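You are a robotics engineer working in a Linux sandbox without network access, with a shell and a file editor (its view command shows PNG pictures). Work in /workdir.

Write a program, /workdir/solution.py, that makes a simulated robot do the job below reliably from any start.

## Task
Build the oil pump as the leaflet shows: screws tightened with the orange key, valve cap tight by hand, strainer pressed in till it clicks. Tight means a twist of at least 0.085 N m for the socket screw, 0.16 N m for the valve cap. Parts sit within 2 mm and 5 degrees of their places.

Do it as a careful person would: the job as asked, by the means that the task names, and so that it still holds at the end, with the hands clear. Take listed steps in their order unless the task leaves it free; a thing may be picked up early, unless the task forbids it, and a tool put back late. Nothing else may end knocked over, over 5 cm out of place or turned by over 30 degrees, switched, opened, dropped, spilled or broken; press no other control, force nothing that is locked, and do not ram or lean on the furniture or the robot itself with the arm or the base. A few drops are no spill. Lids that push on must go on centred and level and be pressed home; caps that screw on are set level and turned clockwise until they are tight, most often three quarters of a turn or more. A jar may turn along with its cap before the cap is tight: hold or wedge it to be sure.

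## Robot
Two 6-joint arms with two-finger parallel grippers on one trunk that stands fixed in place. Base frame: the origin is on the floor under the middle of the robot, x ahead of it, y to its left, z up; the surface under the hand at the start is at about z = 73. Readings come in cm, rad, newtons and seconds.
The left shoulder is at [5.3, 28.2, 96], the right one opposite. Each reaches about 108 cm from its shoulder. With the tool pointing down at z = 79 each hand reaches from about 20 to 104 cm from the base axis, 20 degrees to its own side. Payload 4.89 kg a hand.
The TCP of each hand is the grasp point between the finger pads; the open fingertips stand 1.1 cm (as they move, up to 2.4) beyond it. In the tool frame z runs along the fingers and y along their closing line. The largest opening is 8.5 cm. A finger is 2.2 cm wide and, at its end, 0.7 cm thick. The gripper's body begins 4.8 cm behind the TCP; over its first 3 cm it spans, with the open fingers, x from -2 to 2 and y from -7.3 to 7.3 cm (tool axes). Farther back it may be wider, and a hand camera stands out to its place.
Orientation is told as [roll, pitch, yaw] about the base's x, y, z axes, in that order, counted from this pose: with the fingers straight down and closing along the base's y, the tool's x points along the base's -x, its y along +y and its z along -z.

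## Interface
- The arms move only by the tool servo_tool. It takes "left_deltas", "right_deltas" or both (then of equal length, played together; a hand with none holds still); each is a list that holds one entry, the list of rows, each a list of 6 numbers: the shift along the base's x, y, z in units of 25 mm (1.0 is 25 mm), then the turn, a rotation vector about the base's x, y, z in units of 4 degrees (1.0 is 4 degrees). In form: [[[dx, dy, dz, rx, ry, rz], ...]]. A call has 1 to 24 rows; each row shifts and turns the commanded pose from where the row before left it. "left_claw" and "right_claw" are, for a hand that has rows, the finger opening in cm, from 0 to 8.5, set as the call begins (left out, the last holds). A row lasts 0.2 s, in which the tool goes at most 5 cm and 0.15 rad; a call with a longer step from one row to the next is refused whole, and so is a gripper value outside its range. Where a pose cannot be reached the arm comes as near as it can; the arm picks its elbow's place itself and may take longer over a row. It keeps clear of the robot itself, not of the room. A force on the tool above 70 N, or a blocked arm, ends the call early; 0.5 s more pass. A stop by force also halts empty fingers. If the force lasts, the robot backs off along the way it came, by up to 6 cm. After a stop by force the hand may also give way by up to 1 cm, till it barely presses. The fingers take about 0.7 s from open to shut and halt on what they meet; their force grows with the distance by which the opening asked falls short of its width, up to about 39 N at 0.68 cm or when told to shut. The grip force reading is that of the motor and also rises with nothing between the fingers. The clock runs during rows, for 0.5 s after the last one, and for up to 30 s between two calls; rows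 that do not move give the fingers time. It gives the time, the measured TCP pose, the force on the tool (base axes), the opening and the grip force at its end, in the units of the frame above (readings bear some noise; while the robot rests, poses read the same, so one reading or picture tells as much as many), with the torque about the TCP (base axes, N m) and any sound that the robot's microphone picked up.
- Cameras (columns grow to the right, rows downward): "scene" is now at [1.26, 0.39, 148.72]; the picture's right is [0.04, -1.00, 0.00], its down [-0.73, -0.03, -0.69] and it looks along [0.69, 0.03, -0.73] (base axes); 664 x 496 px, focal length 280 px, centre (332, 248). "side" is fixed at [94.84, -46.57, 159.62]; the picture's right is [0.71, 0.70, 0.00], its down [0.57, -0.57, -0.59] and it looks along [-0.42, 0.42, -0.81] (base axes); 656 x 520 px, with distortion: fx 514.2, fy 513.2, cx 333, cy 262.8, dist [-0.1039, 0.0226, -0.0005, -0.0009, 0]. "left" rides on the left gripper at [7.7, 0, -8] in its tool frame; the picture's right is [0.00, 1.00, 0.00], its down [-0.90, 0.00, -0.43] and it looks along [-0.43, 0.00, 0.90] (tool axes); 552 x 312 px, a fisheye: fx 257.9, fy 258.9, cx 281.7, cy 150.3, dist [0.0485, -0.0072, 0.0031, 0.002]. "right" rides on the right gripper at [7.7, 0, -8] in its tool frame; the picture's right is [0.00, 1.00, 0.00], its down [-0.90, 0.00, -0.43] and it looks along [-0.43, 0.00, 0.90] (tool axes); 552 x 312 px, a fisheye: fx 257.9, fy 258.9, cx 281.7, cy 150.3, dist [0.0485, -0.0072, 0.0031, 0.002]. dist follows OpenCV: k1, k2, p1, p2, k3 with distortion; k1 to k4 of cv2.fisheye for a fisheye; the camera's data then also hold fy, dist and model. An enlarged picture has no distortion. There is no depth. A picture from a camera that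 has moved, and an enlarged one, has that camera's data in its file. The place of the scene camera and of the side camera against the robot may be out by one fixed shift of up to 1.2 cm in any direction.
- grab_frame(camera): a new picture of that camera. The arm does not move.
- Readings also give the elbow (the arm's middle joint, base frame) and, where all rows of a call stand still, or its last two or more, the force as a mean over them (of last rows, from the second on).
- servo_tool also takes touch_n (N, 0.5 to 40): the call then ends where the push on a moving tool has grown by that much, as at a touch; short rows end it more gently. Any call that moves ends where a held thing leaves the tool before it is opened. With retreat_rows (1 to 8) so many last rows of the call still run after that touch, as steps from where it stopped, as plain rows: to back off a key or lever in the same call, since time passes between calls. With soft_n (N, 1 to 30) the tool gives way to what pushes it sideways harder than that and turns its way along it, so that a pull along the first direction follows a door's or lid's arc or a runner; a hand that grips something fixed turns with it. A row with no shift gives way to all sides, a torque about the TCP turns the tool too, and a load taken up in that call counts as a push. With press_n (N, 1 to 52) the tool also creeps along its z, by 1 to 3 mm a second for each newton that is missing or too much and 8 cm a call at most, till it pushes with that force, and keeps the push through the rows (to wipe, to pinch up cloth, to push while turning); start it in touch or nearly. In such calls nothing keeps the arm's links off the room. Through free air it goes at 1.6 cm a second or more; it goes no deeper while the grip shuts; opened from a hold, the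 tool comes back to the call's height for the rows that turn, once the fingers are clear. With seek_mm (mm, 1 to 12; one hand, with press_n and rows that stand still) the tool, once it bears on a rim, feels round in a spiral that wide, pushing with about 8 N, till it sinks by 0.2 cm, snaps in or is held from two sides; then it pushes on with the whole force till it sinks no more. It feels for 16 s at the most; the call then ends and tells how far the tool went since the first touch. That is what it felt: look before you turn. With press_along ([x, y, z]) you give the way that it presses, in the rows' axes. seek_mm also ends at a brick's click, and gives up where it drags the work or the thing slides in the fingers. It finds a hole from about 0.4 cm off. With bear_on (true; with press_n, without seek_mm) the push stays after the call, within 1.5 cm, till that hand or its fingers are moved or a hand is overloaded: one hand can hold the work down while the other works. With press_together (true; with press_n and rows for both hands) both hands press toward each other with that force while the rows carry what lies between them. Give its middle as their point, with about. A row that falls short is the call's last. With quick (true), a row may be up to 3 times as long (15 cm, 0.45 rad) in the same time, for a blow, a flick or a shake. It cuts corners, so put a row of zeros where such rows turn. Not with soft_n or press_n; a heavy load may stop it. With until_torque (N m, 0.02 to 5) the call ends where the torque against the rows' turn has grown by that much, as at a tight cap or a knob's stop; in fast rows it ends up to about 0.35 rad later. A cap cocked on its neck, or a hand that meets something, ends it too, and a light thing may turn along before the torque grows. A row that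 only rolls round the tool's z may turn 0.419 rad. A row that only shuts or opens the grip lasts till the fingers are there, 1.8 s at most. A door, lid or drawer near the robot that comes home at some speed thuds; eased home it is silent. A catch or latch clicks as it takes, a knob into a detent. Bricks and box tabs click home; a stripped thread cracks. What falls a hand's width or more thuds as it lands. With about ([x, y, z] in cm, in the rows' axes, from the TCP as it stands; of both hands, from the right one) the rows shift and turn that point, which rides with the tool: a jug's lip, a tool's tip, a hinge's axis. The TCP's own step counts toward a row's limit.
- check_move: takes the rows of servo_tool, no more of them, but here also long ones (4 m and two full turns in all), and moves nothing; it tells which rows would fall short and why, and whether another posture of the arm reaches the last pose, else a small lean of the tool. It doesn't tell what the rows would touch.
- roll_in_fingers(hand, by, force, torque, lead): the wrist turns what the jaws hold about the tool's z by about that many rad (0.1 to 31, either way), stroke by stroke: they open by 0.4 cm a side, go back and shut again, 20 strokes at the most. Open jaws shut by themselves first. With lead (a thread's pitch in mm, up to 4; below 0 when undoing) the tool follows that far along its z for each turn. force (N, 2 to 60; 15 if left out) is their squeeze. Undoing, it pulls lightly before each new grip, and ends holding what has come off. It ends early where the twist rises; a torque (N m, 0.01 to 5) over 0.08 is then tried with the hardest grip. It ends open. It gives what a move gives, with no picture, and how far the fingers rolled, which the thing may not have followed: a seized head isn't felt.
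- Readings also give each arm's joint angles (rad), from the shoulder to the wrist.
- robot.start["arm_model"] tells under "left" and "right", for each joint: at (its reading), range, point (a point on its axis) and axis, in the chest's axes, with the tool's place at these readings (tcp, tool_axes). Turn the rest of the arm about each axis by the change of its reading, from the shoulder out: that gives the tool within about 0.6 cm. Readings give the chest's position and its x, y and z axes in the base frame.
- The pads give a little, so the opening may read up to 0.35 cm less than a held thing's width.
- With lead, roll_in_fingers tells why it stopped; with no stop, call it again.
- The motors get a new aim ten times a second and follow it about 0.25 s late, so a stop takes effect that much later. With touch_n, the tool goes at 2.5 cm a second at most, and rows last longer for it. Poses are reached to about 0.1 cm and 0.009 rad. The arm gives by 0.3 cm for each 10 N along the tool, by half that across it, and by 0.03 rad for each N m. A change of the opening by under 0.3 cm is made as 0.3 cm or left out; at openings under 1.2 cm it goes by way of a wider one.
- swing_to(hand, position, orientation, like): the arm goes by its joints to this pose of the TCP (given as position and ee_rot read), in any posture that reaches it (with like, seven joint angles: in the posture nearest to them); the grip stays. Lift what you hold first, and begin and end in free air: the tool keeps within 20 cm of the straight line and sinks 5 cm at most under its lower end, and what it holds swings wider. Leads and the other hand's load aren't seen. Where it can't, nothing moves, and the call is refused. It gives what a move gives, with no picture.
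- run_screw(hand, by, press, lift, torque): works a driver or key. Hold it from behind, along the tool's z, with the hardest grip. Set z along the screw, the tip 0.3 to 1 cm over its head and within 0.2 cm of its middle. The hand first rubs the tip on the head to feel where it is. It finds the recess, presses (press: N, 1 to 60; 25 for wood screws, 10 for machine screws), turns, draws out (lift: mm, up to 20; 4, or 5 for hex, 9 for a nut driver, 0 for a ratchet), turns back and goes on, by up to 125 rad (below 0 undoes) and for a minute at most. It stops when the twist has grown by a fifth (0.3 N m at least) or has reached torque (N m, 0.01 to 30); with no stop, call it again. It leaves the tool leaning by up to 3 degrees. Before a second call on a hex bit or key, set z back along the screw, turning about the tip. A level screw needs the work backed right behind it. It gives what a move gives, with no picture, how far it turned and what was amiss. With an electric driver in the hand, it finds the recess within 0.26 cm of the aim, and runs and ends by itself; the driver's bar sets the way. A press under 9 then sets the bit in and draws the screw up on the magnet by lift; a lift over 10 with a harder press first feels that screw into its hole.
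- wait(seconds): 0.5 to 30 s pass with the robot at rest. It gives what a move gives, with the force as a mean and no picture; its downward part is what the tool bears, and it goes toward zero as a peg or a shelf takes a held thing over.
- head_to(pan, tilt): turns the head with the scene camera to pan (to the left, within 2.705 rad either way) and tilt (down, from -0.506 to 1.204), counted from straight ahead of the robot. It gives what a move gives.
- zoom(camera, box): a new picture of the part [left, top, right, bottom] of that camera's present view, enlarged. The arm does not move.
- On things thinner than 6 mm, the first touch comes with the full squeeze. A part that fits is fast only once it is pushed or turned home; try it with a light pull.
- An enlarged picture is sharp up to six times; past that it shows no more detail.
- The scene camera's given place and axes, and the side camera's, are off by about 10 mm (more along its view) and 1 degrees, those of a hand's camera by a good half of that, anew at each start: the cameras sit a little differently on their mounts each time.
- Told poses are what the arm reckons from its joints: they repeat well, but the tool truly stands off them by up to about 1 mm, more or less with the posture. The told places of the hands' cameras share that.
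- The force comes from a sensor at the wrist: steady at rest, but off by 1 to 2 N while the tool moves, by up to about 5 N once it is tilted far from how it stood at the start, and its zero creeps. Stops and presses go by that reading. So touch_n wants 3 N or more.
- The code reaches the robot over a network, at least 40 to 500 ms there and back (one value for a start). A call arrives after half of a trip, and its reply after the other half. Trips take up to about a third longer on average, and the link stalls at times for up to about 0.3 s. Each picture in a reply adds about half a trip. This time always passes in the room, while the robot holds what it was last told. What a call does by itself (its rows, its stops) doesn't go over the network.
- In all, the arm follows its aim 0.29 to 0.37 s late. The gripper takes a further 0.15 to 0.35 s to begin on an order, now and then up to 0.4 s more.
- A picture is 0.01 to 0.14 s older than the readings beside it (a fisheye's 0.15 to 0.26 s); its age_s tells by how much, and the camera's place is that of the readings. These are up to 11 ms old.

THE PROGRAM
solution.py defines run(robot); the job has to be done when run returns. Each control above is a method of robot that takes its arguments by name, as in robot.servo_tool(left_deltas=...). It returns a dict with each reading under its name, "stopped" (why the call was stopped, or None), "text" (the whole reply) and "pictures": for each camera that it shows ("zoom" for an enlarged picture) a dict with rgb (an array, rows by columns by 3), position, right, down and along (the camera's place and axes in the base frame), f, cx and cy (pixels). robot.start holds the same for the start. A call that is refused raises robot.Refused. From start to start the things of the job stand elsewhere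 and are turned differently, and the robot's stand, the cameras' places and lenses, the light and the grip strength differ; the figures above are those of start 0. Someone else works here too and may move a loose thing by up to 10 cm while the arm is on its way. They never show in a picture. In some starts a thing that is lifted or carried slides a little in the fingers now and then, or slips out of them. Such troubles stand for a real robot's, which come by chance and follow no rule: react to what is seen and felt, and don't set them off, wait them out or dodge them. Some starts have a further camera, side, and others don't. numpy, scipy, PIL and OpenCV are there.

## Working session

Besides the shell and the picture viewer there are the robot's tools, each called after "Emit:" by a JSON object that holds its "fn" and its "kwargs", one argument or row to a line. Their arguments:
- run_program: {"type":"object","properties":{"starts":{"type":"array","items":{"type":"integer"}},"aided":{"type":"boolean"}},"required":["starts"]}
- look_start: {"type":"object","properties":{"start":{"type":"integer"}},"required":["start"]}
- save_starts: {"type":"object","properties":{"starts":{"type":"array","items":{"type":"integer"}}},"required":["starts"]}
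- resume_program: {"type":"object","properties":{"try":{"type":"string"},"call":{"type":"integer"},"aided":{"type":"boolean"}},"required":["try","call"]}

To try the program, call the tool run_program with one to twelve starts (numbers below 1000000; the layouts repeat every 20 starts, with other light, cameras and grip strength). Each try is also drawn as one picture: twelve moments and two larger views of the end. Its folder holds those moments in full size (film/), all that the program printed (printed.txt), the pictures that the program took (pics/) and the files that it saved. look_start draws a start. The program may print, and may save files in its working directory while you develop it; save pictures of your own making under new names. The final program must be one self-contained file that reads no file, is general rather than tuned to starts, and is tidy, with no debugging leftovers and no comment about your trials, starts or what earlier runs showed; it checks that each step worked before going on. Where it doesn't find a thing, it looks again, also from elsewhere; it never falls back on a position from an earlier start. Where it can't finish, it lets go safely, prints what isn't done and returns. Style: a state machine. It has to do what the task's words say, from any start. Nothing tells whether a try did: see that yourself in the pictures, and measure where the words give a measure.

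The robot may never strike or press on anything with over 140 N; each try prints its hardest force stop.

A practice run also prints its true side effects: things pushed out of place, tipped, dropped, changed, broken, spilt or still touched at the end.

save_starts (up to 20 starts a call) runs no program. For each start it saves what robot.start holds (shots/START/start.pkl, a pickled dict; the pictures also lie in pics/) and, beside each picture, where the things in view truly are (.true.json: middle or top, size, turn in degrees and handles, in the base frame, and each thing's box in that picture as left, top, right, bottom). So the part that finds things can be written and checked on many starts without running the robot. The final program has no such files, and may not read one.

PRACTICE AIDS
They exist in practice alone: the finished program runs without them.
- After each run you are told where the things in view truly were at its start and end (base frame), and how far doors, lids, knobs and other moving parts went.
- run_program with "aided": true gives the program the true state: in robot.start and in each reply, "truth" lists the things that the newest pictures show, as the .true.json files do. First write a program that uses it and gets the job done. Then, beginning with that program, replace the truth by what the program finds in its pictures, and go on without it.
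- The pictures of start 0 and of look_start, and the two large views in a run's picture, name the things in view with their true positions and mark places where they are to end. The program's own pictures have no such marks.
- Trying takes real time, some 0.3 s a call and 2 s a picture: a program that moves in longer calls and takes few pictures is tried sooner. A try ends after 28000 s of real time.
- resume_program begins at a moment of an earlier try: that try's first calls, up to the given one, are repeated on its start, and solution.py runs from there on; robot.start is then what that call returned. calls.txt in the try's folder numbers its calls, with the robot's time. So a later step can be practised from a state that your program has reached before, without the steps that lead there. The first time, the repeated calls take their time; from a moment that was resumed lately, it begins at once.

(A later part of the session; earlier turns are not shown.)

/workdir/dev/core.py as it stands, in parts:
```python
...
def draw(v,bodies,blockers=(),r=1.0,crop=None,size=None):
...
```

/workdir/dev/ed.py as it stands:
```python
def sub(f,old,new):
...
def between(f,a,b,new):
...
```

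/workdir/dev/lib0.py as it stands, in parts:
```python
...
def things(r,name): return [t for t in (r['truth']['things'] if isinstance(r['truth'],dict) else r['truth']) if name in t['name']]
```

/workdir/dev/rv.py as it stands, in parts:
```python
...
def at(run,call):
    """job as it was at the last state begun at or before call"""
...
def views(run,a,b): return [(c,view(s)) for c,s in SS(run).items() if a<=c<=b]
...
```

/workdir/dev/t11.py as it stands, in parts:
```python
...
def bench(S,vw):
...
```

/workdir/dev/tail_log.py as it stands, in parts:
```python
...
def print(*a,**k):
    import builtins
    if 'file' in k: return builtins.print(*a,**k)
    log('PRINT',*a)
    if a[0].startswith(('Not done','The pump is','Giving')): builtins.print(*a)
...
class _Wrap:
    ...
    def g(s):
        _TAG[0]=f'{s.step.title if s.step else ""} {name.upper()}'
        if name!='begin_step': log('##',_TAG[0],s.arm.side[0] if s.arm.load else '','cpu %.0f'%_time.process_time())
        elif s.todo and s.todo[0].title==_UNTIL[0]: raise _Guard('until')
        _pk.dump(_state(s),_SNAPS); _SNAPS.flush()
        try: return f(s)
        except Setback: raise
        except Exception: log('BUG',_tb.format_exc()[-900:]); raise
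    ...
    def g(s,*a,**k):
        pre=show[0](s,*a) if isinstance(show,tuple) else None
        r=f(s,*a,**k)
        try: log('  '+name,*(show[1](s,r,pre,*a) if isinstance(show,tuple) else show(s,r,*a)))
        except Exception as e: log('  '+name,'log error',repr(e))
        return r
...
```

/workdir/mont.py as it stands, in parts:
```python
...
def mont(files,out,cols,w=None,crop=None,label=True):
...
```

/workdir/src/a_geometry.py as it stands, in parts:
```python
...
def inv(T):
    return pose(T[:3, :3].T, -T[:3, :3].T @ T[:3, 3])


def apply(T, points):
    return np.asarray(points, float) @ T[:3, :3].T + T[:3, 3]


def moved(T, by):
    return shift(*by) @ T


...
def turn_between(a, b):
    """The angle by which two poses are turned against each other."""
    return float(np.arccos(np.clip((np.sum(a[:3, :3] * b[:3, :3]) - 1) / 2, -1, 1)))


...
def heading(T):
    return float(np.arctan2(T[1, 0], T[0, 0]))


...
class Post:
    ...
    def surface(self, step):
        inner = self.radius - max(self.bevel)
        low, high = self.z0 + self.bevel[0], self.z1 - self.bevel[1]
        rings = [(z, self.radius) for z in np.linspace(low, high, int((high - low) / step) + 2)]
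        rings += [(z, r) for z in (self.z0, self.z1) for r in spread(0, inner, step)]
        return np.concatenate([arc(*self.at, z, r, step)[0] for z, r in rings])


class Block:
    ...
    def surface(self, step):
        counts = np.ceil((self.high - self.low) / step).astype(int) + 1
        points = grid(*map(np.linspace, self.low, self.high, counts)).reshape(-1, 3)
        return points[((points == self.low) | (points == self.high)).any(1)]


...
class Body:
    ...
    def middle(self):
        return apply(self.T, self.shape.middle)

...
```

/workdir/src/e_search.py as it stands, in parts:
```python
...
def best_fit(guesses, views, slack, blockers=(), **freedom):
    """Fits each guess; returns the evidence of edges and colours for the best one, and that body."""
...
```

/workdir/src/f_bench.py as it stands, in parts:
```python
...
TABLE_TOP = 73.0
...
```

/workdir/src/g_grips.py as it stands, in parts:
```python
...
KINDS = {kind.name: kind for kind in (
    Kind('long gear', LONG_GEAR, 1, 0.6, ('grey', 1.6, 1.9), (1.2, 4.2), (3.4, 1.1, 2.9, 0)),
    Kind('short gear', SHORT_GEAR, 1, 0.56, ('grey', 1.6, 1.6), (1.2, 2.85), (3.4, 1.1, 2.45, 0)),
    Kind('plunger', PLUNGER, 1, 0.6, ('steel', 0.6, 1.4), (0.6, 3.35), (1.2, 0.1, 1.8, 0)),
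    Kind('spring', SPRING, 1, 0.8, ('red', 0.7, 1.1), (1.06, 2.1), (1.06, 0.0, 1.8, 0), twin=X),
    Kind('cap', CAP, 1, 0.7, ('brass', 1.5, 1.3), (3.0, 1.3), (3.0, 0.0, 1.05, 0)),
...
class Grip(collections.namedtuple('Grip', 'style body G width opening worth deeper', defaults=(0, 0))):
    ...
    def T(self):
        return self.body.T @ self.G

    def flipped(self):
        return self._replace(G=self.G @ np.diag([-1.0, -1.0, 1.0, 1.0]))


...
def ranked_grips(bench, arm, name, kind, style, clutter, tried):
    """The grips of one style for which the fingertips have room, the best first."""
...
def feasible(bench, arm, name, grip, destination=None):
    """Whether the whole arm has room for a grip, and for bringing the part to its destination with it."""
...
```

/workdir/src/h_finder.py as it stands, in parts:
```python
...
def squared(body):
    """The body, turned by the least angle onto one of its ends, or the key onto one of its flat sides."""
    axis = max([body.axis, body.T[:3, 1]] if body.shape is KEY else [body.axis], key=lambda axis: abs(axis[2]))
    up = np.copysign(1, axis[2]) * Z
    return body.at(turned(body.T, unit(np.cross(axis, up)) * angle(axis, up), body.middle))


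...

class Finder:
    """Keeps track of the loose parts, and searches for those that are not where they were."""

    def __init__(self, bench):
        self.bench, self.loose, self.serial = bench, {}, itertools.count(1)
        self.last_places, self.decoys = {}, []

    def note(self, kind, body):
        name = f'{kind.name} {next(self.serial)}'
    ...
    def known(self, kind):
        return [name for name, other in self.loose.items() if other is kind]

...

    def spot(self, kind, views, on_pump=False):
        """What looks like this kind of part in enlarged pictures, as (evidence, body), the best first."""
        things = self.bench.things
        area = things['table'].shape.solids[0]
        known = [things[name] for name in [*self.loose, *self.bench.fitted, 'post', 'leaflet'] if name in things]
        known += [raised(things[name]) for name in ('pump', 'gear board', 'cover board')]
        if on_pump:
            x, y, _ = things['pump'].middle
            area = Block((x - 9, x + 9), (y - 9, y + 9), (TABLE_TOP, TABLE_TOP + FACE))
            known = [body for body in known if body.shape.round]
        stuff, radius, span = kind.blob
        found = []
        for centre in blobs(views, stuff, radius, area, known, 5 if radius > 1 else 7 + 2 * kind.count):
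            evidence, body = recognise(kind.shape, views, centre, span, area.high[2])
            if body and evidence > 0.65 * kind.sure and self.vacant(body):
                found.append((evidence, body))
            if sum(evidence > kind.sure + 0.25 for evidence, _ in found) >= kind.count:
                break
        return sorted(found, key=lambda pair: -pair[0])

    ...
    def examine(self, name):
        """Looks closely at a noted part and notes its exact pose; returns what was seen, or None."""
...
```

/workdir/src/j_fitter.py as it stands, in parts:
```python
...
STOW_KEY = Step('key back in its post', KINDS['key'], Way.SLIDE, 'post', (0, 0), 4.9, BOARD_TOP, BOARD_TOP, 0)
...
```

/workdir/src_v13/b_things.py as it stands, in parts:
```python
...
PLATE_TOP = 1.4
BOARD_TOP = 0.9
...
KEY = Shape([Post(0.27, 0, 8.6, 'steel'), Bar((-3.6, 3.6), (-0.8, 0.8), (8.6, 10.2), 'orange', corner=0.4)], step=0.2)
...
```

```bash
cd /workdir; cat src/k_job* src/d_arm*
```

```text
# ------------------------------------------------------------- state machine

MOST_SETBACKS = 14
MOST_STATES = 130


class State(enum.Enum):
    CALIBRATE = enum.auto()
    SURVEY = enum.auto()
    BEGIN_STEP = enum.auto()
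    FIND = enum.auto()
    PICK = enum.auto()
    LAY_DOWN = enum.auto()
    HAND_OVER = enum.auto()
    MEASURE = enum.auto()
    FIND_BASE = enum.auto()
    OFFER = enum.auto()
    FIT = enum.auto()
    CHECK = enum.auto()
    RECOVER = enum.auto()
    PARK = enum.auto()
    DONE = enum.auto()


class Job:
    """The state machine: each state is a method of its name, which returns the next state."""

    def __init__(self, robot):
        self.bench = Bench(robot)
        self.finder, self.hands, self.fitter = Finder(self.bench), Hands(self.bench), Fitter(self.bench)
        self.todo, self.undone = collections.deque(STEPS), []
        self.step = None
        self.setbacks, self.states = collections.Counter(), collections.Counter()
        self.trouble = None
        self.whole_views = []
        self.sighting = None
        self.tried, self.misses = [], 0
        self.style = Style.TOP
        self.arm = self.bench.left
        self.measures = 0
        self.felt_home = False
        self.regrips = 0
        self.post_seen = False

    def run(self):
        state = State.CALIBRATE
        while state is not State.DONE:
            self.states[self.step] += 1
            try:
                if self.states[self.step] > MOST_STATES and state is not State.PARK:
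                    state = self.give_up('it makes no headway')
                else:
                    state = getattr(self, state.name.lower())()
            except Exception as trouble:  # whatever goes wrong, the hands have to end safely
                state = self.after(trouble)

    def after(self, trouble):
        """The state that follows a setback."""
        print(f'{self.step.title if self.step else "looking round"}: {trouble}')
        self.trouble = trouble
        self.setbacks[self.step] += 5 if isinstance(trouble, NotFound) else 1
        if self.setbacks[self.step] > MOST_SETBACKS:
            return self.give_up(trouble)
        if isinstance(trouble, BaseMoved):
            return State.FIND_BASE
        return State.RECOVER if self.step else State.CALIBRATE

    def give_up(self, reason):
        """Drops the remaining steps, but for putting back the key if it is in hand."""
        print(f'Giving up: {reason}')
        self.undone += [step for step in self.todo if step not in self.undone]
        self.todo.clear()
        if self.arm.load and self.step.way is Way.DRIVE:
            self.undone = [step for step in self.undone if step is not STOW_KEY]
            self.todo.append(STOW_KEY)
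            self.step = STOW_KEY
            return State.RECOVER
        return State.PARK

    def end_step(self):
        self.todo.popleft()
        self.tried.clear()
        return State.BEGIN_STEP

    # ---- states

    def calibrate(self):
        bench = self.bench
        bench.things.clear()
        views = bench.overview(back=3 * (self.setbacks[None] % 3))
        bench.place('pump', bench.spot_pump(views))
        bench.chart(views)
        self.whole_views = [view.corrected(bench.calibrate(arm)) for arm, view in zip(bench.arms, views)]
        bench.chart(self.whole_views)
        return State.SURVEY

    def survey(self):
        bench, finder = self.bench, self.finder
        boards = {'cover board': ('cover', 'pin', 'screw'),
                  'gear board': ('long gear', 'short gear', 'plunger', 'spring', 'cap', 'strainer')}
        close = {}
        for arm, board in zip((bench.right, bench.left), boards):
            wide, close[board] = bench.survey(arm, bench.things[board].middle)
            self.whole_views += wide
        bench.chart(self.whole_views)
        self.whole_views = []
        for board in boards:
            bench.refine_board(board, close[board])
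        finder.loose.clear()
        finder.note(KINDS['key'], self.fitter.place(STOW_KEY, STOW_KEY.home))
        for board, names in boards.items():
            finder.take_stock(close.pop(board), names)
        return State.BEGIN_STEP

    def begin_step(self):
        if not self.todo:
            return State.PARK
        self.step = self.todo[0]
        return State.OFFER if self.arm.load else State.FIND

    def find(self):
        self.sighting = None
        self.sighting = self.finder.find(self.step.kind)
        part = self.bench.things[self.sighting.name]
        if part.shape is KEY and not self.post_seen and part.axis[2] > 0.99:
            self.bench.place('post', Body(KEY_POST, pose(rot(heading(part.T) * Z), (*part.T[:2, 3], TABLE_TOP))))
            self.post_seen = True
        return State.PICK

    def choose_grip(self):
        """The arm and grip for the sighted part; after several misses it is first moved to a free place."""
        bench, step, (name, _, _, clutter) = self.bench, self.step, self.sighting
        styles = [Style.TOP, Style.FLANK, Style.ROUGH]
        if self.misses % 3 == 2:
            styles = [Style.TOP, Style.ROUGH, Style.FLANK]
        for style in styles:
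            fixed = style is Style.TOP and step.kind.shape is COVER
            destination = self.fitter.place(step, step.home).T if fixed else None
            for arm in bench.arms_for(bench.things[name].middle):
                fitting = arm if style is Style.TOP else bench.other(arm)
                if style is not Style.ROUGH and not self.fitter.within_reach(fitting, step):
                    continue
                for grip in ranked_grips(bench, arm, name, step.kind, style, clutter, self.tried)[:120]:
                    for option in sorted((grip, grip.flipped()), key=lambda option: abs(arm.spin(option.T))):
                        if feasible(bench, arm, name, option, destination):
                            return arm, option
        self.finder.postpone(name)
        raise Setback('there is no room to grip the part')

    def pick(self):
        name, _, views, _ = self.sighting
        self.arm, grip = self.choose_grip()
        self.tried.append(grip.T)
        self.misses += 1
        self.hands.take(self.arm, grip, views, self.finder.blockers(grip.body.middle, [name]), wary=self.misses < 4)
        self.finder.forget(name)
        self.sighting, self.style, self.misses, self.measures = None, grip.style, 0, 0
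        if grip.style is Style.TOP and self.fitter.entered(self.step, self.arm.held):
            return State.FIT
        self.hands.lift(self.arm)
        if grip.style is Style.TOP:
            return State.MEASURE if self.step.way is Way.DRIVE else State.OFFER
        return State.HAND_OVER if grip.style is Style.FLANK else State.LAY_DOWN

    def lay_down(self):
        self.finder.note(self.step.kind, self.hands.lay_down(self.arm))
        for name in self.finder.known(self.step.kind)[:-1]:
            self.finder.postpone(name)
        return State.FIND

    def hand_over(self):
        giver, taker = self.arm, self.bench.other(self.arm)
        try:
            self.hands.hand_over(giver, self.step.kind)
        finally:
            if taker.load:
                self.arm, self.style = taker, Style.TOP
        return State.MEASURE if self.step.way is Way.DRIVE else State.OFFER

    def measure(self):
        self.hands.measure(self.arm)
        self.measures += 1
        load = self.arm.load
        tilt, (x, _, z) = angle(load.axis, -Z), load.T[:3, 3]
        slide = z - fingertip(self.arm.opening) - self.step.kind.top[1]
        if self.step.way is Way.DRIVE and (tilt > 0.035 or abs(x) > 0.3 or slide > 1.1) and self.regrips < 8:
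            self.regrips += 1
            self.todo.appendleft(STOW_KEY)
            self.step = STOW_KEY
        return State.LAY_DOWN if tilt > 0.45 else State.OFFER

    def find_base(self):
        find = self.bench.find_pump if self.step.base == 'pump' else self.bench.find_post
        find(self.bench.other(self.arm))
        return State.OFFER

    def offer(self):
        tolerance = (0.16, 1.0, np.inf)[min(self.measures, 2)]
        if not self.fitter.offer(self.arm, self.step, tolerance):
            return State.MEASURE
        self.measures = 0
        return State.FIT

    def fit(self):
        arm, step, fitter = self.arm, self.step, self.fitter
        if step.way is Way.DRIVE:
            return self.end_step() if fitter.drive(arm, step) else State.OFFER
        clicks = self.bench.link.clicks
        fitter.lower(arm, step)
        if step.push:
            fitter.push(arm, step.push)
        if step.way is Way.SCREW_ON:
            fitter.screw_on(arm, step)
        clicked = step.way is not Way.CLICK or fitter.press_in(arm, step, clicks)
        self.hands.let_go(arm)
        self.felt_home = clicked or fitter.press_on(arm, step, clicks)
        if not self.felt_home:
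            self.finder.note(step.kind, fitter.place(step, step.home + 0.3))
            raise Setback('no click was heard')
        return State.CHECK

    def check(self):
        """Looks whether the part is home: with one picture, and in doubt from three sides."""
        arm, step, fitter = self.arm, self.step, self.fitter
        felt_home, self.felt_home = self.felt_home, False
        home = fitter.place(step, step.home)
        evidence, part = 0.0, None
        if felt_home:
            fitter.look_at_base(arm, step, [home])
            top = apply(home.T, 0.8 * home.shape.high[2] * Z)
            evidence, part = fitter.inspect(step, [arm.close_view(top, home.shape.reach + 1.5)])
        if evidence < 0.4 or not fitter.at_home(step, part):
            evidence, part = fitter.inspect(step, self.bench.close_looks(arm, home, home.shape.reach + 3))
        seen = evidence > (0.2 if felt_home else 0.55)
        if seen and fitter.at_home(step, part) and (felt_home or step.way in (Way.SLIDE, Way.MESH)):
            if step is STOW_KEY:
                self.finder.note(step.kind, home)
            else:
                self.bench.fitted[step.title] = home.at(inv(self.bench.things['pump'].T) @ home.T)
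                self.bench.place('pump', self.bench.things['pump'])
            return self.end_step()
        if seen:
            self.finder.note(step.kind, part)
        self.finder.last_places[step.kind] = home.middle
        raise Setback('the part is not at its place')

    def recover(self):
        """Frees the hands, finds out whether the part is still held, and goes on from there."""
        bench, arm, step = self.bench, self.arm, self.step
        bench.link.call('wait', seconds=1)
        left_at = None
        for hand in bench.arms:
            if hand.load and (hand is not arm or not hand.holds):
                left_at, hand.load = hand.held, None
                hand.grip(max(hand.opening, 1.5))
        for hand in (bench.other(arm), arm):
            if bench.room(hand, hand.pose) < 1.5 and bench.creep(hand, hand.pose @ shift(z=-3), 12) > 2 and hand.load:
                left_at = self.hands.let_go(hand)
        if left_at:
            self.finder.last_places[step.kind] = left_at.middle
            over_place = np.hypot(*self.fitter.offset(step, left_at)[:2]) < 1.5
            return State.CHECK if over_place and step.way is not Way.DRIVE else State.FIND
        if not arm.load:
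            return State.FIND
        again = self.setbacks[step] % 3 > 0 and not isinstance(self.trouble, NoWay)
        if self.style is Style.TOP:
            return State.MEASURE if again or arm.load.shape is KEY else State.LAY_DOWN
        return State.HAND_OVER if self.style is Style.FLANK and again else State.LAY_DOWN

    def park(self):
        """Puts down what is still held, takes the hands clear and tells what is done."""
        bench = self.bench
        for arm in sorted(bench.arms, key=lambda arm: bool(arm.load), reverse=True):
                if bench.room(arm, arm.pose) < 1.5:
                    bench.creep(arm, arm.pose @ shift(z=-4), 12)
                if arm.load and arm.holds:
                    self.hands.lay_down(arm)
                if arm.load:
                    bench.creep(arm, moved(arm.pose, (TABLE_TOP - bench.lowest(arm, arm.pose)) * Z), 4)
                    self.hands.let_go(arm, 8.0)
                bench.rest(arm)
        print('Not done: ' + ', '.join(step.title for step in self.undone) if self.undone else 'The pump is built.')
        return State.DONE


def run(robot):
    Job(robot).run()


# ---------------------------------------------------------------------- arms

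HAND_DOWN = np.diag([-1.0, 1.0, -1.0])
FULL_OPEN = 8.5
PAD_HALF_WIDTH = 1.1
SPIN_LIMIT = 2.98
STANDOFF = 3.5


def fingertip(opening):
    """How far the fingertips stand beyond the TCP."""
    return np.sqrt(5.71 ** 2 - (opening / 2 - 0.5) ** 2) - 3.25


def hand_shape(opening, camera=True):
    """The gripper, with or without its camera, in the tool frame."""
    half, tip = opening / 2, fingertip(opening)
    solids = [Post(4.0, -24.0, -7.8), Block((-2.0, 2.0), (-4.2, 4.2), (-7.8, -4.8))]
    solids += [Block((3.5, 9.8), (-2.3, 2.3), (-11.0, -6.6))] * camera
    for inner, outer, wide, z0, z1 in ((0.0, 0.72, PAD_HALF_WIDTH, tip - 3.75, tip),
                                       (0.7, 1.4, 0.8, tip - 3.75, tip - 0.58),
                                       (1.4, 2.0, 0.8, tip - 3.75, tip - 2.4),
                                       (-0.1, 3.3, 1.95, tip - 6.0, tip - 3.7),
                                       (-1.0, 5.6 - 0.6 * half, 1.95, -9.5, tip - 6.0)):
        for sign in (-1, 1):
            solids.append(Block((-wide, wide), sorted((sign * (half + inner), sign * (half + outer))), (z0, z1)))
    return Shape(solids)


@functools.lru_cache(None)
def finger_ends(opening):
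    """A few points on the outer edges of the fingertips."""
    pads = grid(np.linspace(-1, 1, 6) * PAD_HALF_WIDTH, (0, 0.72), [0])
    sides = grid((-PAD_HALF_WIDTH, PAD_HALF_WIDTH), (0, 0.72), (-0.5, -1.0))
    backs = grid(np.linspace(-0.8, 0.8, 4), [1.4], [-0.58])
    points = np.concatenate([p.reshape(-1, 3) for p in (pads, sides, backs)]) + (0, opening / 2, fingertip(opening))
    return np.concatenate([points, points * (1, -1, 1)])


@functools.lru_cache(None)
def hand_balls(opening):
    """Balls (centres, radii) that cover the outside of the hand, finely so at the fingertips."""
    pieces = []
    for solid in hand_shape(opening).solids:
        step, radius = (0.3, 0.0) if solid.low[2] > -3.2 else (0.8, 0.15) if solid.low[2] > -10 else (1.6, 0.6)
        points = solid.surface(step)
        pieces.append((points, np.full(len(points), radius)))
    return joined(pieces)


class Link:
    """The connection to the robot; keeps the newest readings and counts the clicks heard."""

    def __init__(self, robot):
        self.robot, self.readings, self.clicks = robot, dict(robot.start), 0

    def call(self, control, **arguments):
        try:
            reply = getattr(self.robot, control)(**arguments)
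        except self.robot.Refused as refusal:
            raise Setback(f'{control} was refused: {refusal}') from refusal
        self.readings.update(reply)
        sounds = reply['text'].partition('heard:')[2].partition('\n')[0]
        self.clicks += 'snap' in sounds or 'click' in sounds
        return reply

    def play(self, paths, claws=None, rest=0, **options):
        """Leads arms through their lists of tool poses, one pose a row; returns the last reply."""
        rows = {}
        for arm, path in paths.items():
            poses = [arm.pose] + list(path)
            rows[arm] = [[*((b[:3, 3] - a[:3, 3]) / 2.5), *(np.degrees(rotvec(b[:3, :3] @ a[:3, :3].T)) / 4)]
                         for a, b in zip(poses, poses[1:])]
        count = max(map(len, rows.values())) + rest
        for first in range(0, count, 24):
            arguments = dict(options)
            for arm, steps in rows.items():
                padded = steps + [[0.0] * 6] * (count - len(steps))
                arguments[arm.side + '_deltas'] = [np.array(padded[first:first + 24]).tolist()]
                if first == 0 and (claws or {}).get(arm) is not None:
                    arguments[arm.side + '_claw'] = float(np.clip(claws[arm], 0, FULL_OPEN))
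            reply = self.call('servo_tool', **arguments)
            if reply['stopped']:
                break
        return reply


class Arm:
    """One arm: its readings, its kinematics and its camera."""

    def __init__(self, link, side):
        self.link, self.side = link, side
        self.sign = 1 if side == 'left' else -1
        self.mount_error = np.eye(4)
        self.white = np.ones(3)
        self.load, self.load_width = None, 0.0
        lens = link.robot.start['pictures'][side]
        self.told_mount = inv(self.pose) @ pose(frame(lens['along'], lens['right']), lens['position'])
        model = link.readings['arm_model'][side]
        point, across, tool = np.array(model['point']), np.array(model['axis'][1]), np.array(model['tool_axes'])[:, 2]
        flat = point - np.outer((point - point[0]) @ across, across)
        self.shoulder = point[0] + link.readings['chest position']
        self.upper_arm = np.linalg.norm(flat[3] - flat[1])
        self.forearm = np.linalg.norm(flat[4] - flat[3])
        self.side_offset = (point[5] - point[0]) @ across
        self.hand_length = (model['tcp'] - point[5]) @ tool
        self.wrist_length = np.linalg.norm(model['tcp'] - self.hand_length * tool - point[5])
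        self.home = self.posed((40, 30 * self.sign - 4, 102))

    def reading(self, name):
        return np.array(self.link.readings[f'{self.side}_{name}'])

    @property
    def pose(self):
        return pose(Rotation.from_euler('xyz', self.reading('ee_rot')).as_matrix() @ HAND_DOWN, self.reading('position'))

    @property
    def opening(self):
        return float(self.reading('width'))

    @property
    def holds(self):
        """Whether the fingers are still shut on the load."""
        return bool(self.load) and abs(self.opening - self.load_width) < 0.3

    @property
    def held(self):
        """The load, where it is in the room."""
        return self.load.at(self.pose @ self.load.T)

    @property
    def fingers(self):
        return Body(hand_shape(self.opening, False), self.pose)

    def slid_load(self, x=0.0, z=0.0, tilts=0.0):
        """The load in the tool frame after sliding between the pads, and tilting by so many small steps."""
        tilt = tilts * min(0.22, 0.6 / self.load.shape.reach)
        return self.load.at(shift(x, 0, z) @ turned(self.load.T, tilt * Y, (fingertip(self.opening) - 0.5) * Z))

    @property
    def camera(self):
        """The camera's pose in the tool frame."""
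        return self.told_mount @ self.mount_error

    def wrist(self, position, along):
        """The wrist's centre, the normal of the arm's plane and the axis of the middle wrist joint."""
        centre = position - self.hand_length * along
        out = centre - self.shoulder
        pan = np.arctan2(out[1], out[0]) - np.arcsin(np.clip(self.side_offset / np.hypot(*out[:2]), -1, 1))
        across = bearing(pan + np.pi / 2)
        return centre, across, unit(np.cross(along, across))

    def spin(self, T):
        """The angle of the last joint at this tool pose."""
        forward = self.wrist(T[:3, 3], T[:3, 2])[2]
        return float(np.arctan2(T[:3, 1] @ -forward, T[:3, 0] @ -forward))

    def posed(self, position, along=-Z, spin=0.0):
        """The tool pose with the fingers along a direction and the last joint at an angle."""
        position, along = np.asarray(position, float), unit(along)
        return pose(frame(along, -self.wrist(position, along)[2]) @ rot(-spin * Z), position)

    def links(self, T):
        """Balls (centres, radii) that enclose the forearm and wrist, or None where T is out of reach."""
        centre, across, forward = self.wrist(T[:3, 3], T[:3, 2])
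        inner = centre - self.wrist_length * forward
        outer = inner - self.side_offset * across
        span = outer - self.shoulder
        far = np.linalg.norm(span)
        ahead = np.cross(across, Z)
        if (not 22 < far < 0.97 * (self.upper_arm + self.forearm) or span @ ahead < 12 or forward @ ahead < -0.3
                or np.hypot(*centre[:2]) < 23 or abs(T[:3, 2] @ across) > 0.93 or abs(self.spin(T)) > SPIN_LIMIT):
            return None
        run = (self.upper_arm ** 2 - self.forearm ** 2 + far ** 2) / (2 * far)
        elbow = self.shoulder + (run * span + np.sqrt(self.upper_arm ** 2 - run ** 2) * np.cross(span, across)) / far
        centres = np.concatenate([np.linspace(elbow, outer, 8), np.linspace(outer, inner, 4)[1:],
                                  np.linspace(inner, centre, 4)[1:], [centre - 2 * T[:3, 2]]])
        return centres, np.full(len(centres), 6.0)

    def between(self, start, goal, stride=4.2, turn=0.135):
        """Tool poses, a row apart, that lead straight from start to goal without overrunning the last joint."""
        spins = self.spin(start), self.spin(goal)
        swing = angle(start[:3, 2], goal[:3, 2]) + abs(spins[1] - spins[0])
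        count = int(max(1, np.linalg.norm(goal[:3, 3] - start[:3, 3]) / stride + 0.999, 0.7 * swing / turn))
        while True:
            path = [self.posed((1 - t) * start[:3, 3] + t * goal[:3, 3], (1 - t) * start[:3, 2] + t * goal[:3, 2],
                               (1 - t) * spins[0] + t * spins[1]) for t in np.arange(1, count + 1) / count]
            largest = max(map(turn_between, [start] + path, path))
            if largest <= turn * 1.05 or count > 90:
                return path
            count = int(count * largest / turn) + 1

    def grip(self, opening, rows=1):
        self.link.play({self: []}, {self: opening}, rest=rows)
        return self.opening

    def picture(self, reply, name):
        picture = reply['pictures'][name]
        told = pose(frame(picture['along'], picture['right']), picture['position'])
        return View(picture['rgb'], told @ self.mount_error, picture['f'], (picture['cx'], picture['cy']),
                    self.white, picture.get('dist'), self.fingers)

    def wide_view(self):
        return self.picture(self.link.call('grab_frame', camera=self.side), self.side)

    def close_view(self, point, radius):
        """An enlarged picture of what lies within the radius of a point."""
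        lens = self.link.robot.start['pictures'][self.side]
        whole = View(lens['rgb'], self.pose @ self.camera, lens['f'], (lens['cx'], lens['cy']), self.white, lens['dist'])
        half = float(np.clip(lens['f'] * radius / np.linalg.norm(point - whole.eye), 46, 150))
        height, width = lens['rgb'].shape[:2]
        u, v = np.clip(whole.project(point), half, (width - half, height - half))
        box = [int(u - half), int(v - half), int(u + half), int(v + half)]
        return self.picture(self.link.call('zoom', camera=self.side, box=box), 'zoom')

    def load_view(self, holder):
        """An enlarged picture of what a hand holds, told in that hand's tool frame."""
        return self.close_view(holder.held.middle, holder.load.shape.reach + 2).relative_to(holder.pose)
```

```bash
cd /workdir; export OMP_NUM_THREADS=1 OPENBLAS_NUM_THREADS=1; cat dev/ed.py dev/rv.py dev/L.sh mk.sh; grep -n "settled\|resting\|LEVELS" src/* dev/mock.py
```

```text
def sub(f,old,new):
    p='/workdir/src/'+f.removesuffix('.py')+'.py'; s=open(p).read(); assert s.count(old)==1,(f,old,s.count(old)); open(p,'w').write(s.replace(old,new))
def between(f,a,b,new):
    p='/workdir/src/'+f.removesuffix('.py')+'.py'; s=open(p).read(); i=s.index(a); j=s.index(b,i) if b else len(s); open(p,'w').write(s[:i]+new+s[j:])
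# helpers to look at a logged run
from core import *
import os
_cwd=os.getcwd(); os.makedirs('/tmp/mt',exist_ok=True); os.chdir('/tmp/mt'); _src=open('/workdir/dev/tail_log.py').read()
exec(_src[_src.index('_SHAPES='):_src.index('_SNAPS=')]+_src[_src.index('class _Wrap'):_src.index('def _wrap_state')]); _N=[0]; _LINK=[0]; os.chdir(_cwd)
import pickle as _pk
class Rb:
    start={}
    class Refused(Exception): pass
def at(run,call):
    """job as it was at the last state begun at or before call"""
    f=open(f'/workdir/runs/{run}/snaps.pkl','rb'); pickle.load(f); n=0
    with contextlib.suppress(EOFError):
        while True:
            d=pickle.load(f)
            if d['n']>call: break
            n=d['n']
    return _restore(Rb(),run,n,True)[0]
@functools.lru_cache(2)
def SS(run): return {s['call']:s for s in shots(run)}
def views(run,a,b): return [(c,view(s)) for c,s in SS(run).items() if a<=c<=b]
def setpose(job,run,c): job.bench.link.readings.update(SS(run)[c]['readings'])
def label(im,t): cv2.putText(im,t,(2,12),0,.42,(0,255,255)); return im
def plain(v,n=300): return cv2.resize(gam(v.rgb[...,::-1]),(n,int(n*v.rgb.shape[0]/v.rgb.shape[1])),interpolation=cv2.INTER_AREA)
L () { awk -v a=$2 -v b=$3 '{n=substr($1,2)+0} n>=a&&n<=b' runs/$(ls runs | grep "_start$1$" | tail -1)/log.txt | sed -E 's/stopped in row [0-9]+ \((left|right) hand\): //; s/ +/ /g; s/; the commanded pose is now the measured one//' | cut -c1-${W:-150}; }
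P () { for s in "$@"; do echo "== $s"; L $s 0 9999 | grep "PRINT\|BUG\|GUARD" | sed 's/PRINT //' | cut -c1-110; done; }
#!/bin/bash
cd /workdir; cat src/*.py > solution.py; for f in "$@"; do cat dev/$f.py >> solution.py; done; python3 -m py_compile solution.py; rm -rf runs/*/pics
src/h_finder.py:8:LEVELS = TABLE_TOP + np.array([0, BOARD_TOP, PLATE_TOP])
src/h_finder.py:18:def settled(body):
src/h_finder.py:22:    gap = min(body.bottom - LEVELS, key=lambda gap: abs(gap + 0.1))
src/h_finder.py:26:def resting(body, views, blockers):
src/h_finder.py:30:               for level, x, y in itertools.product(LEVELS, aside, aside) if abs(level - body.bottom) < 1]
src/h_finder.py:92:                    self.note(kind, settled(body))
src/h_finder.py:119:            steady, square = resting(body, views, blockers)
src/h_finder.py:126:                self.note(other, settled(instead))
src/h_finder.py:128:        bench.things[name] = body = settled(body)
src/h_finder.py:147:                    yield self.note(kind, settled(body))
```

```bash
cd /workdir/dev; export OMP_NUM_THREADS=1 OPENBLAS_NUM_THREADS=1; cat > p7.py <<'E'
from ed import *
sub('h_finder',"""LEVELS = TABLE_TOP + np.array([0, BOARD_TOP, PLATE_TOP])


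""","")
between('h_finder','def settled(body):','class Finder:','')
sub('h_finder',"""    def spot(self, kind, views, on_pump=False):""",'''    def levels(self, body):
        """The heights of the flat surfaces that are under a body, or nearly so."""
        points, levels = apply(body.T, body.shape.surface(0.6)), [TABLE_TOP]
        for base in (self.bench.things[name] for name in ('gear board', 'cover board', 'pump')):
            slab = base.shape.solids[0]
            if (np.abs(apply(inv(base.T), points)[:, :2]) < slab.high[:2] + 0.5).all(1).any():
                levels.append(TABLE_TOP + slab.high[2])
        return np.array(levels)

    def settled(self, body):
        """The body, set square and on the surface under it where it is so within the error of the pictures."""
        if turn_between(squared(body).T, body.T) * body.shape.reach < 0.11:
            body = squared(body)
        gap = min(body.bottom - self.levels(body), key=lambda gap: abs(gap + 0.1))
        return body.at(moved(body.T, -gap * Z)) if -0.35 < gap < 0.15 or body.bottom < TABLE_TOP else body

    def resting(self, body, views, blockers):
        """The best fit of a body that rests square on one of the surfaces, as (evidence, body)."""
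        body, aside = squared(body), (0, -0.2, 0.2) if body.shape is KEY else [0]
        guesses = [body.at(moved(body.T, (x, y, level - 0.08 - body.bottom)))
                   for level, x, y in itertools.product(set(self.levels(body)), aside, aside) if abs(level - body.bottom) < 1]
        return best_fit(guesses, views, 0.13 * min(body.shape.reach, 4), blockers, give=(1, 1, 0.01, 1e-4, 1e-4, 0.5))

    def spot(self, kind, views, on_pump=False):''')
import re
p='/workdir/src/h_finder.py'; s=open(p).read()
s=re.sub(r'(?<![\w.])(?<!def )settled\(','self.settled(',s); s=s.replace('square = resting(','square = self.resting(')
open(p,'w').write(s)
E
python3 p7.py; cd ..; ./mk.sh; grep -n "settled\|resting" src/*; cd dev; cat core.py | head -30; cat > t58.py <<'E'
from rv import *
run='014_start15'; c=713
j=at(run,c); name=j.finder.known(KINDS['key'])[0]; old=j.bench.things[name]
vs=[v for _,v in views(run,c-6,c)][-3:]; j.bench.close_looks=lambda *a:vs
j.sighting=s=j.finder.examine(name); b=j.bench.things[name]; j.step=STOW_KEY
print(s.evidence,b.T.round(2))
for n,t in j.bench.things.items(): print(n,t.middle.round(1),round(heading(t.T),2))
for style in Style:
    for arm in j.bench.arms:
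        gs=ranked_grips(j.bench,arm,name,KINDS['key'],style,s.clutter,[])
        ok=[i for i,g in enumerate(gs[:400]) if feasible(j.bench,arm,name,g) or feasible(j.bench,arm,name,g.flipped())]
        print(style.name,arm.side,len(gs),len(ok),ok[:3])
mont([draw(v,[b,j.bench.things['cover board'],j.bench.things['post']]) for v in vs],'/workdir/v/a.png',3)
E
python3 t58.py
```

```text
src/h_finder.py:55:    def settled(self, body):
src/h_finder.py:62:    def resting(self, body, views, blockers):
src/h_finder.py:96:                    self.note(kind, self.settled(body))
src/h_finder.py:123:            steady, square = self.resting(body, views, blockers)
src/h_finder.py:130:                self.note(other, self.settled(instead))
src/h_finder.py:132:        bench.things[name] = body = self.settled(body)
src/h_finder.py:151:                    yield self.note(kind, self.settled(body))
import glob,pickle,sys,json,time
sys.path.insert(0,'/workdir'); sys.path.insert(0,'/workdir/dev')
for _f in sorted(glob.glob('/workdir/src/*.py')): exec(compile(open(_f).read(),_f,'exec'))
from mont import mont
np.set_printoptions(precision=3,suppress=True,linewidth=170)
STARTS=[0,1,2,3,4,6,7,9,12,13,16,17]
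def gam(im,g=0.7): return (255*(im/255.)**g).astype(np.uint8)
def shots(run):
    f=open(f'/workdir/runs/{run}/shots.pkl','rb'); out=[]
    while True:
        try: x=pickle.load(f)
        except Exception: return out
        out+=x if isinstance(x,list) else [x]
def view(s,err=None,white=None):
    rgb=cv2.imdecode(s['png'],1)[...,::-1].copy()
    err=s['mount_error'] if err is None else err
    return View(rgb,pose(frame(s['along'],s['right']),s['position'])@err,s['f'],(s['cx'],s['cy']),s.get('white',np.ones(3)) if white is None else white,s.get('dist'),Body(hand_shape(s['opening'],False),s['pose']))
def draw(v,bodies,blockers=(),r=1.0,crop=None,size=None):
    im=gam(v.rgb[...,::-1]).copy()
    for b in bodies:
        p,t=v.outline(b,blockers)
        for u in v.project(apply(b.T,p)): cv2.circle(im,(int(u[0]*16),int(u[1]*16)),int(16*r),(255,0,255),-1,cv2.LINE_AA,4)
    if crop:
        b=bodies[0]; u=v.project(b.middle); h=crop*b.shape.reach*v.f/np.linalg.norm(b.middle-v.eye)
        n=size or 250; k=n/(2*h)
        im=cv2.warpAffine(im,np.array([[k,0,n/2-k*u[0]],[0,k,n/2-k*u[1]]]),(n,n),flags=cv2.INTER_AREA if k<1 else cv2.INTER_CUBIC)
    return im
def tpose(t):
    return pose(rot(np.radians(t['yaw'])*Z),np.array(t['centre'])-[0,0,t['size'][2]/2])
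0.958996089467932 [[ -0.78   0.    -0.62  78.26]
 [ -0.62  -0.     0.78 -42.24]
 [  0.     1.     0.    73.8 ]
 [  0.     0.     0.     1.  ]]
pump [67.1 -1.5 75.9] -1.58
gear board [70.9 24.1 73.9] -1.57
cover board [ 71.  -27.2  73.8] -1.59
post [ 74.9 -34.   75.9] -1.59
table [71.6 -0.8 71. ] 0.0
wall [ 50.  106.1 125. ] 0.0
back wall [154.5   0.  125. ] 0.0
leaflet [95.2  4.6 85.8] 0.0
strainer 8 [82.7 28.  76.4] -0.14
cap 9 [76.1 22.5 75.2] 0.06
spring 12 [83.9 20.2 74.6] -0.0
plunger 13 [68.3 22.6 76.1] 0.1
long gear [67.1 -0.  78.1] -1.58
short gear [67.1 -3.  77. ] -1.58
pin 1 [69.   2.1 77.7] -1.58
pin 2 [68.9 -5.2 77.7] -1.59
cover [67.1 -1.5 78.2] -1.59
screw 1 [65.3  2.3 78.4] -1.59
screw 2 [65.1 -5.2 78.4] -1.58
screw 3 [69.3 -1.5 78.4] -1.58
key 18 [ 75.1 -38.2  73.8] -2.47
TOP left 0 0 []
TOP right 0 0 []
FLANK left 0 0 []
FLANK right 0 0 []
ROUGH left 0 0 []
ROUGH right 0 0 []
```

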